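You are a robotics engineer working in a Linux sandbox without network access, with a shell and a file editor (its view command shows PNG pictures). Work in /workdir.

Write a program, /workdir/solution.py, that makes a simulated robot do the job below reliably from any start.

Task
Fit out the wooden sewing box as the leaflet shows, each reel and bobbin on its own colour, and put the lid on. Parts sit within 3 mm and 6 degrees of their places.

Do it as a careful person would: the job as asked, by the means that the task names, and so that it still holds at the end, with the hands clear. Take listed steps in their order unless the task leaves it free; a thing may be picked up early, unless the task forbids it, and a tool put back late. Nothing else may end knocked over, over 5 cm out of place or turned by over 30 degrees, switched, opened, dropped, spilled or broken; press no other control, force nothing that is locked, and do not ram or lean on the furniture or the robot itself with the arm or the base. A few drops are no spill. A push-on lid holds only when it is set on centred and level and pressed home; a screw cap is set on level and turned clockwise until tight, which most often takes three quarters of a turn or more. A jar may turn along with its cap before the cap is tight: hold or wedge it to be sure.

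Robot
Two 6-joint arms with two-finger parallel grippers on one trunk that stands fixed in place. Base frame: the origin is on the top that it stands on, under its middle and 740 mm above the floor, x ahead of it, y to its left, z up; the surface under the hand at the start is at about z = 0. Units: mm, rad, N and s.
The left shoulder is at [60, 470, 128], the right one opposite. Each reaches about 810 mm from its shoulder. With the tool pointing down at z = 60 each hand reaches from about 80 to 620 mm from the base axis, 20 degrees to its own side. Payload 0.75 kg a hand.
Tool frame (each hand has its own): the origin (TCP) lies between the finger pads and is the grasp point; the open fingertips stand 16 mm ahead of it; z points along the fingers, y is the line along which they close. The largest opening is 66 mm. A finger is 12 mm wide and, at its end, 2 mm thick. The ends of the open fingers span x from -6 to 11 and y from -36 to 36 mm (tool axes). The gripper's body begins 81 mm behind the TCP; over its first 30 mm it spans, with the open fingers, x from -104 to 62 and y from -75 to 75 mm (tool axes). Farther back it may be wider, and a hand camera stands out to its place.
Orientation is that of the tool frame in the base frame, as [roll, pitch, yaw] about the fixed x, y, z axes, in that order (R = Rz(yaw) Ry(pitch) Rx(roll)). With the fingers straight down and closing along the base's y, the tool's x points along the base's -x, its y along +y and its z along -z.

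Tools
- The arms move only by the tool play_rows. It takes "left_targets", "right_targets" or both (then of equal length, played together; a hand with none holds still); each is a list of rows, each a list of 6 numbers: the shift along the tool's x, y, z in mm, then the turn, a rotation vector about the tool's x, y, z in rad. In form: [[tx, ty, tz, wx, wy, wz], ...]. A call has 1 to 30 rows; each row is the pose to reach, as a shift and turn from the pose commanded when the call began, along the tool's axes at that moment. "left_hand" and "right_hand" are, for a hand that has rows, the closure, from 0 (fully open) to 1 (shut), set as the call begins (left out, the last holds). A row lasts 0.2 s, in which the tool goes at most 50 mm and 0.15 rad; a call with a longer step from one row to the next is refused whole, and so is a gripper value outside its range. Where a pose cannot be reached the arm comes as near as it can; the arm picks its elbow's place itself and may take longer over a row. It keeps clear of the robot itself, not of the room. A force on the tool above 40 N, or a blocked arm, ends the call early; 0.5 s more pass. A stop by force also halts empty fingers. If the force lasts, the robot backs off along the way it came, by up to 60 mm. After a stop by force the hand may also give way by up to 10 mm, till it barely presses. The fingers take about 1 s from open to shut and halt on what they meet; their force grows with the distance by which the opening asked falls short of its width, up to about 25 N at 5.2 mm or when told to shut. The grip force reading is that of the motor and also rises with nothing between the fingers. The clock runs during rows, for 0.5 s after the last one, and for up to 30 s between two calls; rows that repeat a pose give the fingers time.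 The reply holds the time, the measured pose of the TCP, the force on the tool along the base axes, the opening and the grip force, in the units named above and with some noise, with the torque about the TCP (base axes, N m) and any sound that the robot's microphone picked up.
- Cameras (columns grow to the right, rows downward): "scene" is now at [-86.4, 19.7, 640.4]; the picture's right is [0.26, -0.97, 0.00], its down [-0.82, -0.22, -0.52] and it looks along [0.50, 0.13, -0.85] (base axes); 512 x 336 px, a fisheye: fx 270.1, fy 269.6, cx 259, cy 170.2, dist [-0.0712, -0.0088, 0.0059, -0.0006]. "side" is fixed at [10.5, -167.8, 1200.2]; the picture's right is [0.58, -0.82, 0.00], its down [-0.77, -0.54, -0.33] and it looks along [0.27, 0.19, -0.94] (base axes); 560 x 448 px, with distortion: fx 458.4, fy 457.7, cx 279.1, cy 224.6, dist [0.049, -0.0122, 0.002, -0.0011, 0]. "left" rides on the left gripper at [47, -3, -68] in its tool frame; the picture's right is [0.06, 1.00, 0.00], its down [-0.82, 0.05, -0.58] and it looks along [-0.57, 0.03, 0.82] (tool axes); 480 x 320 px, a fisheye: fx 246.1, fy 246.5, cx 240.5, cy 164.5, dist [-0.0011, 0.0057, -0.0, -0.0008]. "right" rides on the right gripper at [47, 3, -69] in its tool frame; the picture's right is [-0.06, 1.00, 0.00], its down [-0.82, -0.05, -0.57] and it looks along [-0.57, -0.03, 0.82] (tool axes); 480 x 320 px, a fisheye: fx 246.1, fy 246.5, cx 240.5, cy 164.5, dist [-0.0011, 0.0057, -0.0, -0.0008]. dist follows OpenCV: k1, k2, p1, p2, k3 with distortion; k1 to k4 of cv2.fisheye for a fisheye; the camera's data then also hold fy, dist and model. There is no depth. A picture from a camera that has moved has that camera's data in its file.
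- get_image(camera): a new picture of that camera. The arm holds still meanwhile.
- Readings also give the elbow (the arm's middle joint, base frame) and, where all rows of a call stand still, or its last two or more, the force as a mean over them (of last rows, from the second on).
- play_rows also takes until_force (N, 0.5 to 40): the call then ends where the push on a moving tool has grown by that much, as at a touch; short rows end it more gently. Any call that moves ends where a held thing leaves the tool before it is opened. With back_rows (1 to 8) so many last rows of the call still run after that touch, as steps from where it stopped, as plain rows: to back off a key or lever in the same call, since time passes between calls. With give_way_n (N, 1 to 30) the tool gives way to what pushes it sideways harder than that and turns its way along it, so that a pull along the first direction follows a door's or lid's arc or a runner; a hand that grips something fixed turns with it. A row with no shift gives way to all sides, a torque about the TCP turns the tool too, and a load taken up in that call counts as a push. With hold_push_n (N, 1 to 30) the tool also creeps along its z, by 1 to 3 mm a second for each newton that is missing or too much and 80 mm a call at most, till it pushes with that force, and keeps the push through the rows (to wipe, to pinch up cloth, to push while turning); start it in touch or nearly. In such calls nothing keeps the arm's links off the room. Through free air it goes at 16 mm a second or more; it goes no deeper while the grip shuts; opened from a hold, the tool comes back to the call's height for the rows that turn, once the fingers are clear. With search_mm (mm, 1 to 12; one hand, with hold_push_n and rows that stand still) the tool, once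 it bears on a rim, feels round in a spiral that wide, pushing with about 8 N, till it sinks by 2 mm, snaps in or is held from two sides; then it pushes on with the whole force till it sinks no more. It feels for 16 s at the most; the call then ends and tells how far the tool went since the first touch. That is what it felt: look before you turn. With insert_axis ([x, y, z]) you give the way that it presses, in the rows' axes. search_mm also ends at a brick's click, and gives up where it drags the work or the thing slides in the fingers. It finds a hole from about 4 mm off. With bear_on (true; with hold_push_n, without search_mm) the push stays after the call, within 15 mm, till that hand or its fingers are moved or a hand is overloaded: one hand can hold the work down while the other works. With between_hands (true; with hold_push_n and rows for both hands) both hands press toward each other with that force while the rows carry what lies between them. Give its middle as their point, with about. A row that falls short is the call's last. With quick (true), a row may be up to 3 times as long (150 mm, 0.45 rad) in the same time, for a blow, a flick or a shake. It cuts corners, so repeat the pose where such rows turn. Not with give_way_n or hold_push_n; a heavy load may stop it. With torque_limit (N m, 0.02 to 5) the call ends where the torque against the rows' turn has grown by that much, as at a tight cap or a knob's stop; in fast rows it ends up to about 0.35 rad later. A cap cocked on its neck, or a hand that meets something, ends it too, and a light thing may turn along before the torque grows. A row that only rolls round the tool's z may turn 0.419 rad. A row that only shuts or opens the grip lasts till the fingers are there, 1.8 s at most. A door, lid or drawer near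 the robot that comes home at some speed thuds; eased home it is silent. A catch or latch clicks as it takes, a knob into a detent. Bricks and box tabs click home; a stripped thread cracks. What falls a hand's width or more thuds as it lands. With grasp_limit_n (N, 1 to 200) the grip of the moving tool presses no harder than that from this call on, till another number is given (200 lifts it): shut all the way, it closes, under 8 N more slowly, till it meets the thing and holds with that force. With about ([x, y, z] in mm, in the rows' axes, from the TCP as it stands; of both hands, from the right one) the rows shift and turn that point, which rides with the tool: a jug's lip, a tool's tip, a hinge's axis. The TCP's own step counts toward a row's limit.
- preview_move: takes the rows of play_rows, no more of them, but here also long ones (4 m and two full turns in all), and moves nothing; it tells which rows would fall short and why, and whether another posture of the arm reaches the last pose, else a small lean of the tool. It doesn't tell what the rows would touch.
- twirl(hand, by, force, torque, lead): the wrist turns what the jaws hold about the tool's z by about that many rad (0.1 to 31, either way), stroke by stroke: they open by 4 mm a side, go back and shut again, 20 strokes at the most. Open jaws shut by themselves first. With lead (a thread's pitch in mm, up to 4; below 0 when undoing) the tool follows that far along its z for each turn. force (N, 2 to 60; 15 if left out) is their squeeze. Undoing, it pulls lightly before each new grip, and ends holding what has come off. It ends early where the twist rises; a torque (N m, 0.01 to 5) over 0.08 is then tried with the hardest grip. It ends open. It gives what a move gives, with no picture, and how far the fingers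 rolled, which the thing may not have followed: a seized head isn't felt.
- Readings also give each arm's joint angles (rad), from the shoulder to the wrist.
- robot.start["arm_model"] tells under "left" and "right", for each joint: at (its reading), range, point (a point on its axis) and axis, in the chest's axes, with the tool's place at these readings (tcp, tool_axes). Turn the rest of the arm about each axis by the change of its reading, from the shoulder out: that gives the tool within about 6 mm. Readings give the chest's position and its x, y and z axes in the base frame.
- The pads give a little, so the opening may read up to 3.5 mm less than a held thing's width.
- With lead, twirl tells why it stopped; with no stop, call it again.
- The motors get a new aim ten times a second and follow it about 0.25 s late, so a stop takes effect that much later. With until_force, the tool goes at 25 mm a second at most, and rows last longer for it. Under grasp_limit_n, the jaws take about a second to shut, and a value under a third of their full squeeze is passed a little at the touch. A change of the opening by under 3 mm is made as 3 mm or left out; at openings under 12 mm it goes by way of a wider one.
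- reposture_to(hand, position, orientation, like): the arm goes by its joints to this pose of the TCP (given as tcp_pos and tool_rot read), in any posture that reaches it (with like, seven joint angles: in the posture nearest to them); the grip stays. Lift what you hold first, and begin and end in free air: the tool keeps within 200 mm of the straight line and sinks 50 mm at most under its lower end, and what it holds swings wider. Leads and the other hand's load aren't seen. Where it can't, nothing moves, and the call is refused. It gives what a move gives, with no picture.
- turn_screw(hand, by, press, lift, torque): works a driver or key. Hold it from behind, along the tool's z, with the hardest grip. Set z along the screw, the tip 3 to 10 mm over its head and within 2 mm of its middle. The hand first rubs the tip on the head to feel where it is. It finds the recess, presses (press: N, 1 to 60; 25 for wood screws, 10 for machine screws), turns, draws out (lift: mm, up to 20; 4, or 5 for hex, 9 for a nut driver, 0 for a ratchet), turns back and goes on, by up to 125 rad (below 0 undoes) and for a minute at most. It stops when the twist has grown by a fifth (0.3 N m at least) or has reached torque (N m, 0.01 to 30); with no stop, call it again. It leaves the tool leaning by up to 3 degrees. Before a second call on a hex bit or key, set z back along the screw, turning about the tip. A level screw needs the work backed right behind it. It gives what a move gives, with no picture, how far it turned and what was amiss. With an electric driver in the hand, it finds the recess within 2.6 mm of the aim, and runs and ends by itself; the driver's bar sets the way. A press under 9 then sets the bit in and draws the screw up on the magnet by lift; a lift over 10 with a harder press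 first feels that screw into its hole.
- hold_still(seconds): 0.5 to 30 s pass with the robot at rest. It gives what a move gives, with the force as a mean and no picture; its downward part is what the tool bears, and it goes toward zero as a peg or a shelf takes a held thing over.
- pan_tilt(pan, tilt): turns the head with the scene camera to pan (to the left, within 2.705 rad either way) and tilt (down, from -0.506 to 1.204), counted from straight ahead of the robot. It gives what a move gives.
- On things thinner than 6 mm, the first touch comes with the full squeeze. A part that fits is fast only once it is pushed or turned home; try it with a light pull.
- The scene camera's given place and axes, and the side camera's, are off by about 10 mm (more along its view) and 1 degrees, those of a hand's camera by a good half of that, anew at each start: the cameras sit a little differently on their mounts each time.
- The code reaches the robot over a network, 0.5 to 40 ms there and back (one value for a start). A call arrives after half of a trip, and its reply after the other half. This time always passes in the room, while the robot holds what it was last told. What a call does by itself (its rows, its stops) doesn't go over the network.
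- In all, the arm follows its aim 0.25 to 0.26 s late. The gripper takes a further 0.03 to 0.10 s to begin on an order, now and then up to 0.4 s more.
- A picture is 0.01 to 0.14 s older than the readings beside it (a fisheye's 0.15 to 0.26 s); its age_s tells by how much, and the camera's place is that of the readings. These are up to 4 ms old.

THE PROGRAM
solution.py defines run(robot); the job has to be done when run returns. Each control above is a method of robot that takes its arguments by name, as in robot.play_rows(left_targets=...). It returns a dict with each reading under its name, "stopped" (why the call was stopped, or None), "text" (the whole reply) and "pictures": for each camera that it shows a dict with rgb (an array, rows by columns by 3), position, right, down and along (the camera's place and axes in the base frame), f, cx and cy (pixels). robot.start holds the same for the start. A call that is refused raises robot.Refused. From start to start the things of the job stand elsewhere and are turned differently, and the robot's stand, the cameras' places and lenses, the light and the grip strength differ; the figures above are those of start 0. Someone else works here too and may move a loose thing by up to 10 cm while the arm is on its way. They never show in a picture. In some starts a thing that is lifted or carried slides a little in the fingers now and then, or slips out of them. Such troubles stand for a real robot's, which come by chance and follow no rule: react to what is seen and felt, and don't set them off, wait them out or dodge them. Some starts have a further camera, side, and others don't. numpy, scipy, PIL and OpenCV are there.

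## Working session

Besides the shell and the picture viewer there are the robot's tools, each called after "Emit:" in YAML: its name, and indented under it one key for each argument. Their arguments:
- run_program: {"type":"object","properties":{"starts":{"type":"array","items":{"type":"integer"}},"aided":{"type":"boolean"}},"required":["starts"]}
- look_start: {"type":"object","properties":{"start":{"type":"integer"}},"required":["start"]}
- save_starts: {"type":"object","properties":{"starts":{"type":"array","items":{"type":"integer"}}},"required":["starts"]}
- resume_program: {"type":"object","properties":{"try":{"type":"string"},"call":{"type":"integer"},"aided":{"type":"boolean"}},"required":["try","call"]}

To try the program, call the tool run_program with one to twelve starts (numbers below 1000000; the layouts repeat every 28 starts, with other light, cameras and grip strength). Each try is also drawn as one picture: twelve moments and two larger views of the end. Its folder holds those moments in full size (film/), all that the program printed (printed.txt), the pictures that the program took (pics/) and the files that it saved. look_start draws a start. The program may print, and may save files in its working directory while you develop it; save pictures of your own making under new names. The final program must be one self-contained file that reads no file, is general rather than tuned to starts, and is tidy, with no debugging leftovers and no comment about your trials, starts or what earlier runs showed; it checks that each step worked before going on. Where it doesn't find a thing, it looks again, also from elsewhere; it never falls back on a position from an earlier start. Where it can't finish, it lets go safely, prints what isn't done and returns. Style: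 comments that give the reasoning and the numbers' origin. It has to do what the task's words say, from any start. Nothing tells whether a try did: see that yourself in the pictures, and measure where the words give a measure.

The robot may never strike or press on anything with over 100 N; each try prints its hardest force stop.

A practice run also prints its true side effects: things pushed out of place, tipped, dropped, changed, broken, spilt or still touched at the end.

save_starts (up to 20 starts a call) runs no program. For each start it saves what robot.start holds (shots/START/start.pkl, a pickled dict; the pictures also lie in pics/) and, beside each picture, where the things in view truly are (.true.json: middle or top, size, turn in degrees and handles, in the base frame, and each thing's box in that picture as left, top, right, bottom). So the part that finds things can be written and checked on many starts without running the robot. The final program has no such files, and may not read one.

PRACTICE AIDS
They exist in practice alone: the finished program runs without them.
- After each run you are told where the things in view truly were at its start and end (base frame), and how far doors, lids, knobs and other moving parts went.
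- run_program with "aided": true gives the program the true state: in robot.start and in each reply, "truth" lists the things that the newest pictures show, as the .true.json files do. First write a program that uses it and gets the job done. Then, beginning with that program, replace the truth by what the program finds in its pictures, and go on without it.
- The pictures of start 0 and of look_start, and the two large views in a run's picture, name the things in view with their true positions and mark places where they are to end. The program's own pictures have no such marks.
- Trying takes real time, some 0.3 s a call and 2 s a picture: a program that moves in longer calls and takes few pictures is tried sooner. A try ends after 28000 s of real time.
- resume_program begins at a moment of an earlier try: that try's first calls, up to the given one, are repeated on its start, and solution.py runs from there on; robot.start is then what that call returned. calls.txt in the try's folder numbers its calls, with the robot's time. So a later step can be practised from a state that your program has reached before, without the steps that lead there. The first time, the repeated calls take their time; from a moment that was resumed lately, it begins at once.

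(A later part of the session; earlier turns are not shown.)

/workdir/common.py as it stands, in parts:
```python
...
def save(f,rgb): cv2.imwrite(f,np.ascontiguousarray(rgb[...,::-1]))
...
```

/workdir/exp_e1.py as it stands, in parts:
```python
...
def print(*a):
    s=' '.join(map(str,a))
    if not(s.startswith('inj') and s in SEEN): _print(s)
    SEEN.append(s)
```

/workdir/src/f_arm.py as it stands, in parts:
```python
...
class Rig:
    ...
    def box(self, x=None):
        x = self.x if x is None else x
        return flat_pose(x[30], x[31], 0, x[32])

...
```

Emit:
run_program:
  starts: [166,167,168,169,170,171,172,173,174,175,176,177]

```text
start 166: the program ran to its end; ended at 1494 s after 1314 calls; force stops 0; side effects: none; picture: runs/044_start166/film.png
truly, at the start (base frame, mm): wooden sewing box middle [314.0, 13.0, 34.0], turned -95.0 degrees; long divider middle [337.0, -269.0, 30.0], turned 4.0 degrees; short divider middle [335.0, -237.0, 30.0], turned 4.0 degrees; short divider middle [333.0, -205.0, 30.0], turned 4.0 degrees; red cotton reel middle [392.0, 374.0, 30.0], turned -42.0 degrees; red plastic bobbin middle [304.0, 215.0, 21.0], turned -90.0 degrees; blue cotton reel middle [187.0, 470.0, 14.0], turned -173.0 degrees; blue plastic bobbin middle [304.0, 395.0, 21.0], turned -90.0 degrees; green cotton reel middle [441.0, 199.0, 14.0], turned -84.0 degrees; green plastic bobbin middle [304.0, 335.0, 21.0], turned -90.0 degrees; yellow cotton reel middle [488.0, 237.0, 22.0], turned -4.0 degrees; yellow plastic bobbin middle [304.0, 275.0, 21.0], turned -90.0 degrees; pincushion middle [11.0, 280.0, 18.0], turned 155.0 degrees; round tape measure middle [567.0, 249.0, 11.0], turned 19.0 degrees; silver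 thimble middle [390.0, 464.0, 11.0], turned 16.0 degrees; needle case middle [270.0, 259.0, 33.0], turned 174.0 degrees
truly, at the end (base frame, mm): wooden sewing box middle [315.0, 11.0, 34.0], turned -96.0 degrees; long divider middle [314.0, 11.0, 32.0], turned 84.0 degrees; short divider middle [310.0, -33.0, 32.0], turned -6.0 degrees; short divider middle [319.0, 55.0, 32.0], turned 174.0 degrees; red cotton reel middle [369.0, 115.0, 32.0], turned -117.0 degrees; red plastic bobbin middle [380.0, 24.0, 44.0], turned 99.0 degrees; blue cotton reel middle [348.0, -101.0, 32.0], turned 27.0 degrees; blue plastic bobbin middle [337.0, -10.0, 44.0], turned -43.0 degrees; green cotton reel middle [352.0, -61.0, 32.0], turned 120.0 degrees; green plastic bobbin middle [341.0, 27.0, 44.0], turned -161.0 degrees; yellow cotton reel middle [365.0, 75.0, 32.0], turned 6.0 degrees; yellow plastic bobbin middle [375.0, -14.0, 44.0], turned 12.0 degrees; pincushion middle [279.0, 103.0, 28.0], turned -131.0 degrees; round tape measure middle [262.0, -72.0, 21.0], turned -1.0 degrees; silver thimble middle [272.0, 34.0, 41.0], turned -19.0 degrees; needle case middle [269.0, -5.0, 35.0], turned 111.0 degrees
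The box is fitted out and its lid is on.

start 167: the program ran to its end; ended at 1110 s after 1085 calls; force stops 0; side effects: none; picture: runs/044_start167/film.png
truly, at the start (base frame, mm): wooden sewing box middle [282.0, 6.0, 34.0], turned 87.0 degrees; long divider middle [357.0, -254.0, 30.0], turned 5.0 degrees; short divider middle [355.0, -222.0, 30.0], turned 5.0 degrees; short divider middle [352.0, -190.0, 30.0], turned 5.0 degrees; red cotton reel middle [469.0, 224.0, 22.0], turned -34.0 degrees; red plastic bobbin middle [354.0, 215.0, 21.0], turned -90.0 degrees; blue cotton reel middle [179.0, 187.0, 22.0], turned 171.0 degrees; blue plastic bobbin middle [354.0, 395.0, 21.0], turned -90.0 degrees; green cotton reel middle [437.0, 98.0, 22.0], turned -78.0 degrees; green plastic bobbin middle [354.0, 335.0, 21.0], turned -90.0 degrees; yellow cotton reel middle [493.0, 386.0, 22.0], turned -130.0 degrees; yellow plastic bobbin middle [354.0, 275.0, 21.0], turned -90.0 degrees; pincushion middle [169.0, 358.0, 18.0], turned -85.0 degrees; round tape measure middle [307.0, 499.0, 11.0], turned -31.0 degrees; silver thimble middle [401.0, 506.0, 11.0], turned -90.0 degrees; needle case middle [123.0, 294.0, 25.0], turned 2.0 degrees
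truly, at the end (base frame, mm): wooden sewing box middle [282.0, 6.0, 34.0], turned 87.0 degrees; long divider middle [282.0, 5.0, 32.0], turned 87.0 degrees; short divider middle [284.0, 50.0, 32.0], turned -3.0 degrees; short divider middle [280.0, -39.0, 32.0], turned -3.0 degrees; red cotton reel middle [233.0, -100.0, 32.0], turned -120.0 degrees; red plastic bobbin middle [218.0, -11.0, 44.0], turned -56.0 degrees; blue cotton reel middle [243.0, 116.0, 32.0], turned 139.0 degrees; blue plastic bobbin middle [258.0, 26.0, 44.0], turned -171.0 degrees; green cotton reel middle [242.0, 76.0, 32.0], turned -142.0 degrees; green plastic bobbin middle [256.0, -12.0, 44.0], turned -151.0 degrees; yellow cotton reel middle [235.0, -61.0, 32.0], turned 151.0 degrees; yellow plastic bobbin middle [220.0, 27.0, 44.0], turned -16.0 degrees; pincushion middle [322.0, -84.0, 28.0], turned -159.0 degrees; round tape measure middle [331.0, 92.0, 21.0], turned -11.0 degrees; silver thimble middle [325.0, -17.0, 41.0], turned 146.0 degrees; needle case middle [326.0, 23.0, 35.0], turned 101.0 degrees
The box is fitted out and its lid is on.

start 168: the program ran to its end; ended at 1139 s after 1121 calls; force stops 0; side effects: none; picture: runs/044_start168/film.png
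truly, at the start (base frame, mm): wooden sewing box middle [238.0, 85.0, 34.0], turned -5.0 degrees; long divider middle [296.0, -140.0, 30.0], turned -13.0 degrees; short divider middle [303.0, -109.0, 30.0], turned -13.0 degrees; short divider middle [310.0, -78.0, 30.0], turned -13.0 degrees; red cotton reel middle [151.0, 360.0, 22.0], turned -7.0 degrees; red plastic bobbin middle [354.0, 265.0, 21.0], turned -90.0 degrees; blue cotton reel middle [444.0, 389.0, 30.0], turned 32.0 degrees; blue plastic bobbin middle [354.0, 445.0, 21.0], turned -90.0 degrees; green cotton reel middle [229.0, 552.0, 22.0], turned -65.0 degrees; green plastic bobbin middle [354.0, 385.0, 21.0], turned -90.0 degrees; yellow cotton reel middle [560.0, 431.0, 22.0], turned 176.0 degrees; yellow plastic bobbin middle [354.0, 325.0, 21.0], turned -90.0 degrees; pincushion middle [282.0, 443.0, 26.0], turned -90.0 degrees; round tape measure middle [471.0, -34.0, 11.0], turned 32.0 degrees; silver thimble middle [292.0, 556.0, 11.0], turned -156.0 degrees; needle case middle [440.0, 257.0, 33.0], turned 51.0 degrees
truly, at the end (base frame, mm): wooden sewing box middle [238.0, 85.0, 34.0], turned -5.0 degrees; long divider middle [238.0, 85.0, 32.0], turned 175.0 degrees; short divider middle [282.0, 82.0, 32.0], turned 85.0 degrees; short divider middle [195.0, 89.0, 32.0], turned -95.0 degrees; red cotton reel middle [135.0, 139.0, 32.0], turned 77.0 degrees; red plastic bobbin middle [225.0, 150.0, 44.0], turned -128.0 degrees; blue cotton reel middle [350.0, 119.0, 32.0], turned 42.0 degrees; blue plastic bobbin middle [259.0, 109.0, 44.0], turned -143.0 degrees; green cotton reel middle [310.0, 123.0, 32.0], turned -12.0 degrees; green plastic bobbin middle [222.0, 112.0, 44.0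], turned -64.0 degrees; yellow cotton reel middle [175.0, 135.0, 32.0], turned -16.0 degrees; yellow plastic bobbin middle [263.0, 147.0, 44.0], turned 174.0 degrees; pincushion middle [145.0, 49.0, 28.0], turned 144.0 degrees; round tape measure middle [321.0, 32.0, 21.0], turned -61.0 degrees; silver thimble middle [215.0, 44.0, 41.0], turned -117.0 degrees; needle case middle [254.0, 40.0, 35.0], turned 73.0 degrees
The box is fitted out and its lid is on.

start 169: the program ran to its end; ended at 1102 s after 1079 calls; force stops 0; side effects: none; picture: runs/044_start169/film.png
truly, at the start (base frame, mm): wooden sewing box middle [326.0, 56.0, 34.0], turned -92.0 degrees; long divider middle [348.0, -200.0, 30.0], turned -16.0 degrees; short divider middle [357.0, -169.0, 30.0], turned -16.0 degrees; short divider middle [365.0, -139.0, 30.0], turned -16.0 degrees; red cotton reel middle [514.0, 368.0, 22.0], turned 116.0 degrees; red plastic bobbin middle [354.0, 265.0, 21.0], turned -90.0 degrees; blue cotton reel middle [476.0, 44.0, 22.0], turned -44.0 degrees; blue plastic bobbin middle [354.0, 445.0, 21.0], turned -90.0 degrees; green cotton reel middle [218.0, 501.0, 22.0], turned -79.0 degrees; green plastic bobbin middle [354.0, 385.0, 21.0], turned -90.0 degrees; yellow cotton reel middle [555.0, 301.0, 22.0], turned 9.0 degrees; yellow plastic bobbin middle [354.0, 325.0, 21.0], turned -90.0 degrees; pincushion middle [222.0, 400.0, 22.0], turned 59.0 degrees; round tape measure middle [108.0, 178.0, 11.0], turned 139.0 degrees; silver thimble middle [392.0, 332.0, 19.0], turned 41.0 degrees; needle case middle [192.0, 212.0, 25.0], turned -151.0 degrees
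truly, at the end (base frame, mm): wooden sewing box middle [326.0, 56.0, 34.0], turned -92.0 degrees; long divider middle [325.0, 56.0, 32.0], turned 88.0 degrees; short divider middle [324.0, 12.0, 32.0], turned -2.0 degrees; short divider middle [327.0, 100.0, 32.0], turned -2.0 degrees; red cotton reel middle [373.0, 162.0, 32.0], turned 40.0 degrees; red plastic bobbin middle [390.0, 74.0, 44.0], turned -68.0 degrees; blue cotton reel middle [366.0, -53.0, 32.0], turned -17.0 degrees; blue plastic bobbin middle [350.0, 37.0, 44.0], turned -158.0 degrees; green cotton reel middle [367.0, -13.0, 32.0], turned -79.0 degrees; green plastic bobbin middle [351.0, 74.0, 44.0], turned -117.0 degrees; yellow cotton reel middle [372.0, 123.0, 32.0], turned 10.0 degrees; yellow plastic bobbin middle [388.0, 36.0, 44.0], turned 102.0 degrees; pincushion middle [286.0, 144.0, 28.0], turned 23.0 degrees; round tape measure middle [278.0, -31.0, 21.0], turned 155.0 degrees; silver thimble middle [282.0, 78.0, 41.0], turned -86.0 degrees; needle case middle [282.0, 38.0, 35.0], turned 165.0 degrees
The box is fitted out and its lid is on.

start 170: the program ran to its end; ended at 1158 s after 1166 calls; force stops 0; side effects: none; picture: runs/044_start170/film.png
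truly, at the start (base frame, mm): wooden sewing box middle [269.0, 54.0, 34.0], turned -147.0 degrees; long divider middle [395.0, -231.0, 30.0], turned -4.0 degrees; short divider middle [397.0, -199.0, 30.0], turned -4.0 degrees; short divider middle [399.0, -167.0, 30.0], turned -4.0 degrees; red cotton reel middle [465.0, 266.0, 22.0], turned 176.0 degrees; red plastic bobbin middle [354.0, 265.0, 21.0], turned -90.0 degrees; blue cotton reel middle [145.0, 268.0, 22.0], turned 52.0 degrees; blue plastic bobbin middle [354.0, 445.0, 21.0], turned -90.0 degrees; green cotton reel middle [219.0, 284.0, 22.0], turned 38.0 degrees; green plastic bobbin middle [354.0, 385.0, 21.0], turned -90.0 degrees; yellow cotton reel middle [508.0, 371.0, 22.0], turned 18.0 degrees; yellow plastic bobbin middle [354.0, 325.0, 21.0], turned -90.0 degrees; pincushion middle [251.0, 488.0, 23.0], turned 34.0 degrees; round tape measure middle [401.0, 568.0, 11.0], turned -125.0 degrees; silver thimble middle [293.0, 573.0, 11.0], turned -83.0 degrees; needle case middle [515.0, 422.0, 25.0], turned 73.0 degrees
truly, at the end (base frame, mm): wooden sewing box middle [269.0, 54.0, 34.0], turned -147.0 degrees; long divider middle [268.0, 55.0, 32.0], turned 33.0 degrees; short divider middle [232.0, 31.0, 32.0], turned 123.0 degrees; short divider middle [306.0, 79.0, 32.0], turned 123.0 degrees; red cotton reel middle [383.0, 76.0, 32.0], turned 64.0 degrees; red plastic bobbin middle [319.0, 12.0, 44.0], turned -70.0 degrees; blue cotton reel middle [202.0, -41.0, 32.0], turned 55.0 degrees; blue plastic bobbin middle [266.0, 23.0, 44.0], turned -160.0 degrees; green cotton reel middle [236.0, -20.0, 32.0], turned -34.0 degrees; green plastic bobbin middle [298.0, 44.0, 44.0],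 turned -160.0 degrees; yellow cotton reel middle [350.0, 54.0, 32.0], turned -9.0 degrees; yellow plastic bobbin middle [287.0, -9.0, 44.0], turned -134.0 degrees; pincushion middle [320.0, 138.0, 28.0], turned -134.0 degrees; round tape measure middle [171.0, 44.0, 21.0], turned -75.0 degrees; silver thimble middle [262.0, 102.0, 41.0], turned 11.0 degrees; needle case middle [228.0, 79.0, 35.0], turned -71.0 degrees
the yellow reel has been moved
The box is fitted out and its lid is on.

start 171: the program ran to its end; ended at 1256 s after 1190 calls; force stops 0; side effects: none; picture: runs/044_start171/film.png
truly, at the start (base frame, mm): wooden sewing box middle [286.0, -12.0, 34.0], turned -87.0 degrees; long divider middle [327.0, -264.0, 30.0], turned -8.0 degrees; short divider middle [332.0, -233.0, 30.0], turned -8.0 degrees; short divider middle [336.0, -201.0, 30.0], turned -8.0 degrees; red cotton reel middle [209.0, 469.0, 22.0], turned 5.0 degrees; red plastic bobbin middle [354.0, 215.0, 21.0], turned -90.0 degrees; blue cotton reel middle [109.0, 115.0, 22.0], turned -70.0 degrees; blue plastic bobbin middle [354.0, 395.0, 21.0], turned -90.0 degrees; green cotton reel middle [604.0, 291.0, 22.0], turned 30.0 degrees; green plastic bobbin middle [354.0, 335.0, 21.0], turned -90.0 degrees; yellow cotton reel middle [490.0, 356.0, 22.0], turned -84.0 degrees; yellow plastic bobbin middle [354.0, 275.0, 21.0], turned -90.0 degrees; pincushion middle [57.0, 198.0, 18.0], turned -68.0 degrees; round tape measure middle [272.0, 184.0, 19.0], turned 103.0 degrees; silver thimble middle [382.0, 153.0, 9.0], turned -29.0 degrees; needle case middle [181.0, 374.0, 25.0], turned -39.0 degrees
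truly, at the end (base frame, mm): wooden sewing box middle [286.0, -13.0, 34.0], turned -87.0 degrees; long divider middle [286.0, -13.0, 32.0], turned 93.0 degrees; short divider middle [289.0, -56.0, 32.0], turned 3.0 degrees; short divider middle [284.0, 32.0, 32.0], turned 3.0 degrees; red cotton reel middle [325.0, 97.0, 32.0], turned -97.0 degrees; red plastic bobbin middle [348.0, 10.0, 44.0], turned 147.0 degrees; blue cotton reel middle [336.0, -119.0, 32.0], turned 10.0 degrees; blue plastic bobbin middle [312.0, -30.0, 44.0], turned 36.0 degrees; green cotton reel middle [334.0, -78.0, 32.0], turned -40.0 degrees; green plastic bobbin middle [310.0, 8.0, 44.0], turned -148.0 degrees; yellow cotton reel middle [327.0, 58.0, 32.0], turned -156.0 degrees; yellow plastic bobbin middle [350.0, -28.0, 44.0], turned -78.0 degrees; pincushion middle [239.0, 73.0, 28.0], turned -60.0 degrees; round tape measure middle [247.0, -102.0, 21.0], turned 34.0 degrees; silver thimble middle [241.0, 5.0, 41.0], turned -67.0 degrees; needle case middle [244.0, -35.0, 35.0], turned 43.0 degrees
The box is fitted out and its lid is on.

start 172: the program ran to its end; ended at 1159 s after 1139 calls; force stops 0; side effects: none; picture: runs/044_start172/film.png
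truly, at the start (base frame, mm): wooden sewing box middle [278.0, 44.0, 34.0], turned -95.0 degrees; long divider middle [274.0, -207.0, 30.0], turned -5.0 degrees; short divider middle [277.0, -175.0, 30.0], turned -5.0 degrees; short divider middle [279.0, -143.0, 30.0], turned -5.0 degrees; red cotton reel middle [115.0, 329.0, 22.0], turned -142.0 degrees; red plastic bobbin middle [304.0, 265.0, 21.0], turned -90.0 degrees; blue cotton reel middle [371.0, 232.0, 30.0], turned 73.0 degrees; blue plastic bobbin middle [304.0, 445.0, 21.0], turned -90.0 degrees; green cotton reel middle [195.0, 427.0, 30.0], turned 60.0 degrees; green plastic bobbin middle [304.0, 385.0, 21.0], turned -90.0 degrees; yellow cotton reel middle [291.0, 579.0, 22.0], turned 10.0 degrees; yellow plastic bobbin middle [304.0, 325.0, 21.0], turned -90.0 degrees; pincushion middle [500.0, 316.0, 18.0], turned 139.0 degrees; round tape measure middle [507.0, 483.0, 11.0], turned -140.0 degrees; silver thimble middle [483.0, 410.0, 11.0], turned -72.0 degrees; needle case middle [250.0, 296.0, 33.0], turned -147.0 degrees
truly, at the end (base frame, mm): wooden sewing box middle [278.0, 44.0, 34.0], turned -95.0 degrees; long divider middle [278.0, 44.0, 32.0], turned 85.0 degrees; short divider middle [274.0, 1.0, 32.0], turned 175.0 degrees; short divider middle [282.0, 88.0, 32.0], turned -5.0 degrees; red cotton reel middle [331.0, 148.0, 32.0], turned 141.0 degrees; red plastic bobbin middle [343.0, 57.0, 44.0], turned -52.0 degrees; blue cotton reel middle [312.0, -67.0, 32.0], turned 42.0 degrees; blue plastic bobbin middle [300.0, 23.0, 44.0], turned -175.0 degrees; green cotton reel middle [315.0, -27.0, 32.0], turned 162.0 degrees; green plastic bobbin middle [304.0, 61.0, 44.0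], turned -170.0 degrees; yellow cotton reel middle [327.0, 108.0, 32.0], turned -24.0 degrees; yellow plastic bobbin middle [339.0, 20.0, 44.0], turned -82.0 degrees; pincushion middle [242.0, 136.0, 28.0], turned 15.0 degrees; round tape measure middle [226.0, -39.0, 21.0], turned 74.0 degrees; silver thimble middle [236.0, 69.0, 41.0], turned -153.0 degrees; needle case middle [232.0, 29.0, 35.0], turned 133.0 degrees
The box is fitted out and its lid is on.

start 173: the program ran to its end; ended at 1565 s after 1233 calls; force stops 0; side effects: none; picture: runs/044_start173/film.png
truly, at the start (base frame, mm): wooden sewing box middle [272.0, 1.0, 34.0], turned -92.0 degrees; long divider middle [358.0, -277.0, 30.0], turned -4.0 degrees; short divider middle [360.0, -245.0, 30.0], turned -4.0 degrees; short divider middle [362.0, -213.0, 30.0], turned -4.0 degrees; red cotton reel middle [257.0, 378.0, 30.0], turned 80.0 degrees; red plastic bobbin middle [304.0, 215.0, 21.0], turned -90.0 degrees; blue cotton reel middle [166.0, 380.0, 14.0], turned -85.0 degrees; blue plastic bobbin middle [304.0, 395.0, 21.0], turned -90.0 degrees; green cotton reel middle [68.0, 127.0, 22.0], turned -22.0 degrees; green plastic bobbin middle [304.0, 335.0, 21.0], turned -90.0 degrees; yellow cotton reel middle [420.0, 100.0, 22.0], turned -133.0 degrees; yellow plastic bobbin middle [304.0, 275.0, 21.0], turned -90.0 degrees; pincushion middle [524.0, 360.0, 18.0], turned 108.0 degrees; round tape measure middle [357.0, 462.0, 11.0], turned 52.0 degrees; silver thimble middle [448.0, 294.0, 11.0], turned -7.0 degrees; needle case middle [216.0, 330.0, 33.0], turned -32.0 degrees
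truly, at the end (base frame, mm): wooden sewing box middle [272.0, 1.0, 34.0], turned -92.0 degrees; long divider middle [272.0, 1.0, 32.0], turned 88.0 degrees; short divider middle [270.0, -43.0, 32.0], turned 178.0 degrees; short divider middle [274.0, 45.0, 32.0], turned 178.0 degrees; red cotton reel middle [320.0, 107.0, 32.0], turned 77.0 degrees; red plastic bobbin middle [336.0, 18.0, 44.0], turned -6.0 degrees; blue cotton reel middle [312.0, -108.0, 32.0], turned -39.0 degrees; blue plastic bobbin middle [296.0, -18.0, 44.0], turned -166.0 degrees; green cotton reel middle [314.0, -68.0, 32.0], turned 36.0 degrees; green plastic bobbin middle [298.0, 19.0, 44.0], turned -124.0 degrees; yellow cotton reel middle [318.0, 68.0, 32.0], turned 147.0 degrees; yellow plastic bobbin middle [335.0, -20.0, 44.0], turned 180.0 degrees; pincushion middle [233.0, 89.0, 28.0], turned 73.0 degrees; round tape measure middle [224.0, -85.0, 21.0], turned -164.0 degrees; silver thimble middle [229.0, 22.0, 41.0], turned -114.0 degrees; needle case middle [228.0, -18.0, 35.0], turned -3.0 degrees
no hand can get at the blue reel
no hand can get at the blue reel
no hand can get at the blue reel
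The box is fitted out and its lid is on.

start 174: the program ran to its end; ended at 1382 s after 1275 calls; force stops 0; side effects: none; picture: runs/044_start174/film.png
truly, at the start (base frame, mm): wooden sewing box middle [262.0, -10.0, 34.0], turned -91.0 degrees; long divider middle [320.0, -301.0, 30.0], turned 6.0 degrees; short divider middle [316.0, -269.0, 30.0], turned 6.0 degrees; short divider middle [313.0, -237.0, 30.0], turned 6.0 degrees; red cotton reel middle [163.0, 310.0, 30.0], turned -154.0 degrees; red plastic bobbin middle [268.0, 217.0, 21.0], turned -93.0 degrees; blue cotton reel middle [488.0, 296.0, 22.0], turned -144.0 degrees; blue plastic bobbin middle [278.0, 397.0, 21.0], turned -93.0 degrees; green cotton reel middle [240.0, 167.0, 25.0], turned -173.0 degrees; green plastic bobbin middle [275.0, 337.0, 21.0], turned -93.0 degrees; yellow cotton reel middle [415.0, 309.0, 22.0], turned -149.0 degrees; yellow plastic bobbin middle [272.0, 277.0, 21.0], turned -93.0 degrees; pincushion middle [348.0, 531.0, 18.0], turned -160.0 degrees; round tape measure middle [198.0, 526.0, 11.0], turned -127.0 degrees; silver thimble middle [528.0, 402.0, 11.0], turned 45.0 degrees; needle case middle [201.0, 421.0, 33.0], turned 122.0 degrees
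truly, at the end (base frame, mm): wooden sewing box middle [262.0, -10.0, 34.0], turned -91.0 degrees; long divider middle [263.0, -10.0, 32.0], turned 89.0 degrees; short divider middle [261.0, -54.0, 32.0], turned 179.0 degrees; short divider middle [263.0, 34.0, 32.0], turned -1.0 degrees; red cotton reel middle [308.0, 97.0, 32.0], turned 115.0 degrees; red plastic bobbin middle [325.0, 8.0, 44.0], turned -35.0 degrees; blue cotton reel middle [304.0, -119.0, 32.0], turned 159.0 degrees; blue plastic bobbin middle [287.0, -29.0, 44.0], turned -94.0 degrees; green cotton reel middle [305.0, -79.0, 32.0], turned -3.0 degrees; green plastic bobbin middle [288.0, 9.0, 44.0], turned 176.0 degrees; yellow cotton reel middle [308.0, 57.0, 32.0], turned 147.0 degrees; yellow plastic bobbin middle [325.0, -30.0, 44.0], turned 129.0 degrees; pincushion middle [222.0, 78.0, 28.0], turned -153.0 degrees; round tape measure middle [217.0, -97.0, 21.0], turned 122.0 degrees; silver thimble middle [220.0, 11.0, 41.0], turned -76.0 degrees; needle case middle [218.0, -30.0, 35.0], turned 154.0 degrees
no hand can get at the tape measure
no hand can get at the tape measure
no hand can get at the tape measure
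The box is fitted out and its lid is on.

start 175: the program ran to its end; ended at 1155 s after 1075 calls; force stops 0; side effects: none; picture: runs/044_start175/film.png
truly, at the start (base frame, mm): wooden sewing box middle [192.0, -8.0, 34.0], turned -84.0 degrees; long divider middle [416.0, -251.0, 30.0], turned -4.0 degrees; short divider middle [419.0, -219.0, 30.0], turned -4.0 degrees; short divider middle [421.0, -187.0, 30.0], turned -4.0 degrees; red cotton reel middle [145.0, 175.0, 22.0], turned -58.0 degrees; red plastic bobbin middle [359.0, 208.0, 21.0], turned -90.0 degrees; blue cotton reel middle [329.0, 441.0, 22.0], turned -29.0 degrees; blue plastic bobbin middle [357.0, 388.0, 21.0], turned -90.0 degrees; green cotton reel middle [144.0, 327.0, 22.0], turned -166.0 degrees; green plastic bobbin middle [358.0, 328.0, 21.0], turned -90.0 degrees; yellow cotton reel middle [436.0, 14.0, 22.0], turned 79.0 degrees; yellow plastic bobbin middle [358.0, 268.0, 21.0], turned -90.0 degrees; pincushion middle [527.0, 354.0, 18.0], turned -169.0 degrees; round tape measure middle [286.0, 212.0, 19.0], turned -90.0 degrees; silver thimble middle [456.0, 62.0, 11.0], turned -109.0 degrees; needle case middle [212.0, 299.0, 9.0], turned -84.0 degrees
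truly, at the end (base frame, mm): wooden sewing box middle [192.0, -8.0, 34.0], turned -84.0 degrees; long divider middle [191.0, -8.0, 32.0], turned 96.0 degrees; short divider middle [196.0, -52.0, 32.0], turned -174.0 degrees; short divider middle [187.0, 36.0, 32.0], turned -174.0 degrees; red cotton reel middle [225.0, 103.0, 32.0], turned -7.0 degrees; red plastic bobbin middle [252.0, 17.0, 44.0], turned -52.0 degrees; blue cotton reel middle [247.0, -111.0, 32.0], turned -130.0 degrees; blue plastic bobbin middle [218.0, -24.0, 44.0], turned -115.0 degrees; green cotton reel middle [242.0, -71.0, 32.0], turned -71.0 degrees; green plastic bobbin middle [215.0, 13.0, 44.0], turned -51.0 degrees; yellow cotton reel middle [228.0, 64.0, 32.0], turned 39.0 degrees; yellow plastic bobbin middle [256.0, -21.0, 44.0], turned -51.0 degrees; pincushion middle [138.0, 75.0, 28.0], turned -10.0 degrees; round tape measure middle [156.0, -100.0, 21.0], turned 173.0 degrees; silver thimble middle [145.0, 9.0, 41.0], turned -74.0 degrees; needle case middle [150.0, -33.0, 35.0], turned -36.0 degrees
The box is fitted out and its lid is on.

start 176: the program ran to its end; ended at 1100 s after 1099 calls; force stops 0; side effects: none; picture: runs/044_start176/film.png
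truly, at the start (base frame, mm): wooden sewing box middle [229.0, 61.0, 34.0], turned 170.0 degrees; long divider middle [330.0, -205.0, 30.0], turned -12.0 degrees; short divider middle [336.0, -173.0, 30.0], turned -12.0 degrees; short divider middle [343.0, -142.0, 30.0], turned -12.0 degrees; red cotton reel middle [429.0, -24.0, 22.0], turned -79.0 degrees; red plastic bobbin middle [354.0, 265.0, 21.0], turned -90.0 degrees; blue cotton reel middle [577.0, 361.0, 22.0], turned -70.0 degrees; blue plastic bobbin middle [354.0, 445.0, 21.0], turned -90.0 degrees; green cotton reel middle [518.0, 453.0, 22.0], turned -104.0 degrees; green plastic bobbin middle [354.0, 385.0, 21.0], turned -90.0 degrees; yellow cotton reel middle [445.0, 446.0, 30.0], turned -56.0 degrees; yellow plastic bobbin middle [354.0, 325.0, 21.0], turned -90.0 degrees; pincushion middle [273.0, 479.0, 26.0], turned 14.0 degrees; round tape measure middle [258.0, 255.0, 19.0], turned 41.0 degrees; silver thimble middle [167.0, 274.0, 11.0], turned 107.0 degrees; needle case middle [453.0, 106.0, 25.0], turned 26.0 degrees
truly, at the end (base frame, mm): wooden sewing box middle [229.0, 61.0, 34.0], turned 170.0 degrees; long divider middle [229.0, 61.0, 32.0], turned -10.0 degrees; short divider middle [185.0, 69.0, 32.0], turned -100.0 degrees; short divider middle [272.0, 54.0, 32.0], turned 80.0 degrees; red cotton reel middle [328.0, -1.0, 32.0], turned -149.0 degrees; red plastic bobbin middle [236.0, -4.0, 44.0], turned -150.0 degrees; blue cotton reel middle [115.0, 37.0, 32.0], turned 132.0 degrees; blue plastic bobbin middle [206.0, 40.0, 44.0], turned 154.0 degrees; green cotton reel middle [154.0, 30.0, 32.0], turned 67.0 degrees; green plastic bobbin middle [243.0, 33.0, 44.0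], turned -95.0 degrees; yellow cotton reel middle [288.0, 6.0, 32.0], turned -65.0 degrees; yellow plastic bobbin middle [199.0, 3.0, 44.0], turned 148.0 degrees; pincushion middle [322.0, 88.0, 28.0], turned -133.0 degrees; round tape measure middle [150.0, 119.0, 21.0], turned -65.0 degrees; silver thimble middle [257.0, 101.0, 41.0], turned 157.0 degrees; needle case middle [218.0, 107.0, 35.0], turned -88.0 degrees
The box is fitted out and its lid is on.

start 177: the program ran to its end; ended at 1149 s after 1160 calls; force stops 0; side effects: none; picture: runs/044_start177/film.png
truly, at the start (base frame, mm): wooden sewing box middle [241.0, 6.0, 34.0], turned 32.0 degrees; long divider middle [230.0, -263.0, 30.0], turned -12.0 degrees; short divider middle [237.0, -231.0, 30.0], turned -12.0 degrees; short divider middle [243.0, -200.0, 30.0], turned -12.0 degrees; red cotton reel middle [444.0, 360.0, 22.0], turned -31.0 degrees; red plastic bobbin middle [304.0, 215.0, 21.0], turned -90.0 degrees; blue cotton reel middle [128.0, 265.0, 22.0], turned 119.0 degrees; blue plastic bobbin middle [304.0, 395.0, 21.0], turned -90.0 degrees; green cotton reel middle [289.0, 544.0, 22.0], turned -10.0 degrees; green plastic bobbin middle [304.0, 335.0, 21.0], turned -90.0 degrees; yellow cotton reel middle [478.0, 260.0, 22.0], turned -167.0 degrees; yellow plastic bobbin middle [304.0, 275.0, 21.0], turned -90.0 degrees; pincushion middle [224.0, 408.0, 26.0], turned -147.0 degrees; round tape measure middle [198.0, 219.0, 19.0], turned -113.0 degrees; silver thimble middle [390.0, 319.0, 19.0], turned -170.0 degrees; needle case middle [339.0, 525.0, 25.0], turned -2.0 degrees
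truly, at the end (base frame, mm): wooden sewing box middle [243.0, 7.0, 34.0], turned 33.0 degrees; long divider middle [243.0, 7.0, 32.0], turned 32.0 degrees; short divider middle [281.0, 30.0, 32.0], turned 122.0 degrees; short divider middle [206.0, -17.0, 32.0], turned 122.0 degrees; red cotton reel middle [129.0, -14.0, 32.0], turned 176.0 degrees; red plastic bobbin middle [193.0, 50.0, 44.0], turned -95.0 degrees; blue cotton reel middle [311.0, 101.0, 32.0], turned -25.0 degrees; blue plastic bobbin middle [246.0, 38.0, 44.0], turned -180.0 degrees; green cotton reel middle [277.0, 80.0, 32.0], turned 68.0 degrees; green plastic bobbin middle [213.0, 18.0, 44.0], turned 32.0 degrees; yellow cotton reel middle [162.0, 7.0, 32.0], turned 67.0 degrees; yellow plastic bobbin middle [226.0, 70.0, 44.0], turned -85.0 degrees; pincushion middle [194.0, -77.0, 28.0], turned -146.0 degrees; round tape measure middle [342.0, 17.0, 21.0], turned 5.0 degrees; silver thimble middle [250.0, -42.0, 41.0], turned 86.0 degrees; needle case middle [283.0, -20.0, 35.0], turned 111.0 degrees
stopped in row 6 (right hand): the held thing left the tool; the commanded pose is now the measured one
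The box is fitted out and its lid is on.
```

```bash
cd /workdir && ls runs/044_start166 runs/044_start166/film | head -40; for s in 166 170 173 174 177; do echo == $s; cat runs/044_start$s/printed.txt | cut -c1-200 | head; done; grep -rl "truly" runs/044_start166 | head
```

```text
runs/044_start166:
calls.txt
film
film.png
pics
printed.txt
solution.py

runs/044_start166/film:
00_0s.png
01_53s.png
02_90s.png
03_161s.png
04_248s.png
05_345s.png
06_542s.png
07_706s.png
08_872s.png
09_1078s.png
10_1260s.png
11_1494s.png
== 166
The box is fitted out and its lid is on.
== 170
the yellow reel has been moved
The box is fitted out and its lid is on.
== 173
no hand can get at the blue reel
no hand can get at the blue reel
no hand can get at the blue reel
The box is fitted out and its lid is on.
== 174
no hand can get at the tape measure
no hand can get at the tape measure
no hand can get at the tape measure
The box is fitted out and its lid is on.
== 177
stopped in row 6 (right hand): the held thing left the tool; the commanded pose is now the measured one
The box is fitted out and its lid is on.
runs/044_start166/solution.py
```

```bash
cd /workdir && cat > tmp/end044.py <<'EOF'
import numpy as np
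# box(x,y,yaw), long(x,y,yaw), s1, s2, rr, rb, br, bb, gr, gb, yr, yb, pin, tape, thimble, needle
D={
166:[(315,11,-96),(314,11,84),(310,-33,-6),(319,55,174),(369,115),(380,24),(348,-101),(337,-10),(352,-61),(341,27),(365,75),(375,-14),(279,103),(262,-72),(272,34),(269,-5)],
167:[(282,6,87),(282,5,87),(284,50,-3),(280,-39,-3),(233,-100),(218,-11),(243,116),(258,26),(242,76),(256,-12),(235,-61),(220,27),(322,-84),(331,92),(325,-17),(326,23)],
168:[(238,85,-5),(238,85,175),(282,82,85),(195,89,-95),(135,139),(225,150),(350,119),(259,109),(310,123),(222,112),(175,135),(263,147),(145,49),(321,32),(215,44),(254,40)],
169:[(326,56,-92),(325,56,88),(324,12,-2),(327,100,-2),(373,162),(390,74),(366,-53),(350,37),(367,-13),(351,74),(372,123),(388,36),(286,144),(278,-31),(282,78),(282,38)],
170:[(269,54,-147),(268,55,33),(232,31,123),(306,79,123),(383,76),(319,12),(202,-41),(266,23),(236,-20),(298,44),(350,54),(287,-9),(320,138),(171,44),(262,102),(228,79)],
171:[(286,-13,-87),(286,-13,93),(289,-56,3),(284,32,3),(325,97),(348,10),(336,-119),(312,-30),(334,-78),(310,8),(327,58),(350,-28),(239,73),(247,-102),(241,5),(244,-35)],
172:[(278,44,-95),(278,44,85),(274,1,175),(282,88,-5),(331,148),(343,57),(312,-67),(300,23),(315,-27),(304,61),(327,108),(339,20),(242,136),(226,-39),(236,69),(232,29)],
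173:[(272,1,-92),(272,1,88),(270,-43,178),(274,45,178),(320,107),(336,18),(312,-108),(296,-18),(314,-68),(298,19),(318,68),(335,-20),(233,89),(224,-85),(229,22),(228,-18)],
174:[(262,-10,-91),(263,-10,89),(261,-54,179),(263,34,-1),(308,97),(325,8),(304,-119),(287,-29),(305,-79),(288,9),(308,57),(325,-30),(222,78),(217,-97),(220,11),(218,-30)],
175:[(192,-8,-84),(191,-8,96),(196,-52,-174),(187,36,-174),(225,103),(252,17),(247,-111),(218,-24),(242,-71),(215,13),(228,64),(256,-21),(138,75),(156,-100),(145,9),(150,-33)],
176:[(229,61,170),(229,61,-10),(185,69,-100),(272,54,80),(328,-1),(236,-4),(115,37),(206,40),(154,30),(243,33),(288,6),(199,3),(322,88),(150,119),(257,101),(218,107)],
177:[(243,7,33),(243,7,32),(281,30,122),(206,-17,122),(129,-14),(193,50),(311,101),(246,38),(277,80),(213,18),(162,7),(226,70),(194,-77),(342,17),(250,-42),(283,-20)],
}
names='long s1 s2 rr rb br bb gr gb yr yb pin tape thimble needle'.split()
seat=dict(long=(0,0),rr=(-108,44),yr=(-68,44),gr=(68,44),br=(108,44),rb=(-19,63),yb=(19,63),gb=(-19,25),bb=(19,25),tape=(88,-44),pin=(-88,-44),needle=(20,-44),thimble=(-20,-44))
def check(D):
  for s,v in D.items():
    bx,by,yaw=v[0]
    P=np.array([p[:2] for p in v[1:]],float)
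    def local(bx,by,yaw):
        c,n=np.cos(np.radians(yaw)),np.sin(np.radians(yaw))
        return (P-[bx,by])@np.array([[c,-n],[n,c]])
    L=local(bx,by,yaw)
    T=np.array([seat[k] if k in seat else (44*np.sign(L[i,0]),0) for i,k in enumerate(names)],float)
    e=np.hypot(*(L-T).T)
    # the box pose is rounded to 1 mm / 1 deg: refine it inside its rounding from the post-held parts
    best=None
    held=[i for i,k in enumerate(names) if k in('rr','yr','gr','br','rb','yb','gb','bb','s1','s2','long')]
    for dx in np.linspace(-.5,.5,5):
      for dy in np.linspace(-.5,.5,5):
        for da in np.linspace(-.5,.5,11):
            r=np.hypot(*(local(bx+dx,by+dy,yaw+da)-T).T)
            q=(r[held]**2).sum()
            if best is None or q<best[0]: best=(q,r)
    r=best[1]
    ang=[abs((v[1][2]-yaw+90)%180-90)]+[abs((v[k][2]-yaw)%180-90) for k in (2,3)]
    print(s,'raw worst %.1f (%s)'%(e.max(),names[e.argmax()]),' refined worst %.1f (%s)'%(r.max(),names[r.argmax()]),' pin %.1f tape %.1f'%(r[11],r[12]),' divider angles',ang, 'short sides',np.sign(L[1,0])*np.sign(L[2,0]))
if __name__=='__main__': check(D)
EOF
python tmp/end044.py
cat > tmp/tile_end.py <<'EOF'
import sys,glob
from PIL import Image, ImageDraw
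run=sys.argv[1]
ds=sorted(glob.glob(f'runs/{run}_start*'))
ims=[]
for d in ds:
    f=sorted(glob.glob(d+'/film/11_*.png'))[0]
    im=Image.open(f).convert('RGB'); ims.append((d,im))
w,h=ims[0][1].size
print(w,h)
W,H=480,int(480*h/w)
cols=4; rows=(len(ims)+3)//4
T=Image.new('RGB',(W*cols,H*rows))
for i,(d,im) in enumerate(ims):
    t=im.resize((W,H),Image.LANCZOS); ImageDraw.Draw(t).text((4,4),d,fill=(255,255,0))
    T.paste(t,((i%cols)*W,(i//cols)*H))
T.save(f'tmp/end_{run}.png')
EOF
python tmp/tile_end.py 044
```

```text
166 raw worst 2.0 (thimble)  refined worst 1.3 (thimble)  pin 0.2 tape 0.5  divider angles [0, 0, 0] short sides -1.0
167 raw worst 1.5 (yr)  refined worst 1.1 (tape)  pin 0.5 tape 1.1  divider angles [0, 0, 0] short sides -1.0
168 raw worst 1.7 (tape)  refined worst 2.2 (tape)  pin 2.0 tape 2.2  divider angles [0, 0, 0] short sides -1.0
169 raw worst 1.7 (pin)  refined worst 2.3 (pin)  pin 2.3 tape 1.0  divider angles [0, 0, 0] short sides -1.0
170 raw worst 1.4 (pin)  refined worst 1.8 (pin)  pin 1.8 tape 0.4  divider angles [0, 0, 0] short sides -1.0
171 raw worst 1.6 (pin)  refined worst 1.3 (pin)  pin 1.3 tape 0.7  divider angles [0, 0, 0] short sides -1.0
172 raw worst 1.3 (bb)  refined worst 1.0 (rb)  pin 0.3 tape 0.5  divider angles [0, 0, 0] short sides -1.0
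173 raw worst 2.4 (pin)  refined worst 2.6 (pin)  pin 2.6 tape 1.0  divider angles [0, 0, 0] short sides -1.0
174 raw worst 2.6 (pin)  refined worst 2.2 (pin)  pin 2.2 tape 0.5  divider angles [0, 0, 0] short sides -1.0
175 raw worst 2.1 (thimble)  refined worst 1.9 (thimble)  pin 0.8 tape 0.7  divider angles [0, 0, 0] short sides -1.0
176 raw worst 1.7 (pin)  refined worst 1.6 (needle)  pin 1.6 tape 1.0  divider angles [0, 0, 0] short sides -1.0
177 raw worst 2.2 (br)  refined worst 1.5 (pin)  pin 1.5 tape 0.9  divider angles [1, 1, 1] short sides -1.0
640 400
```

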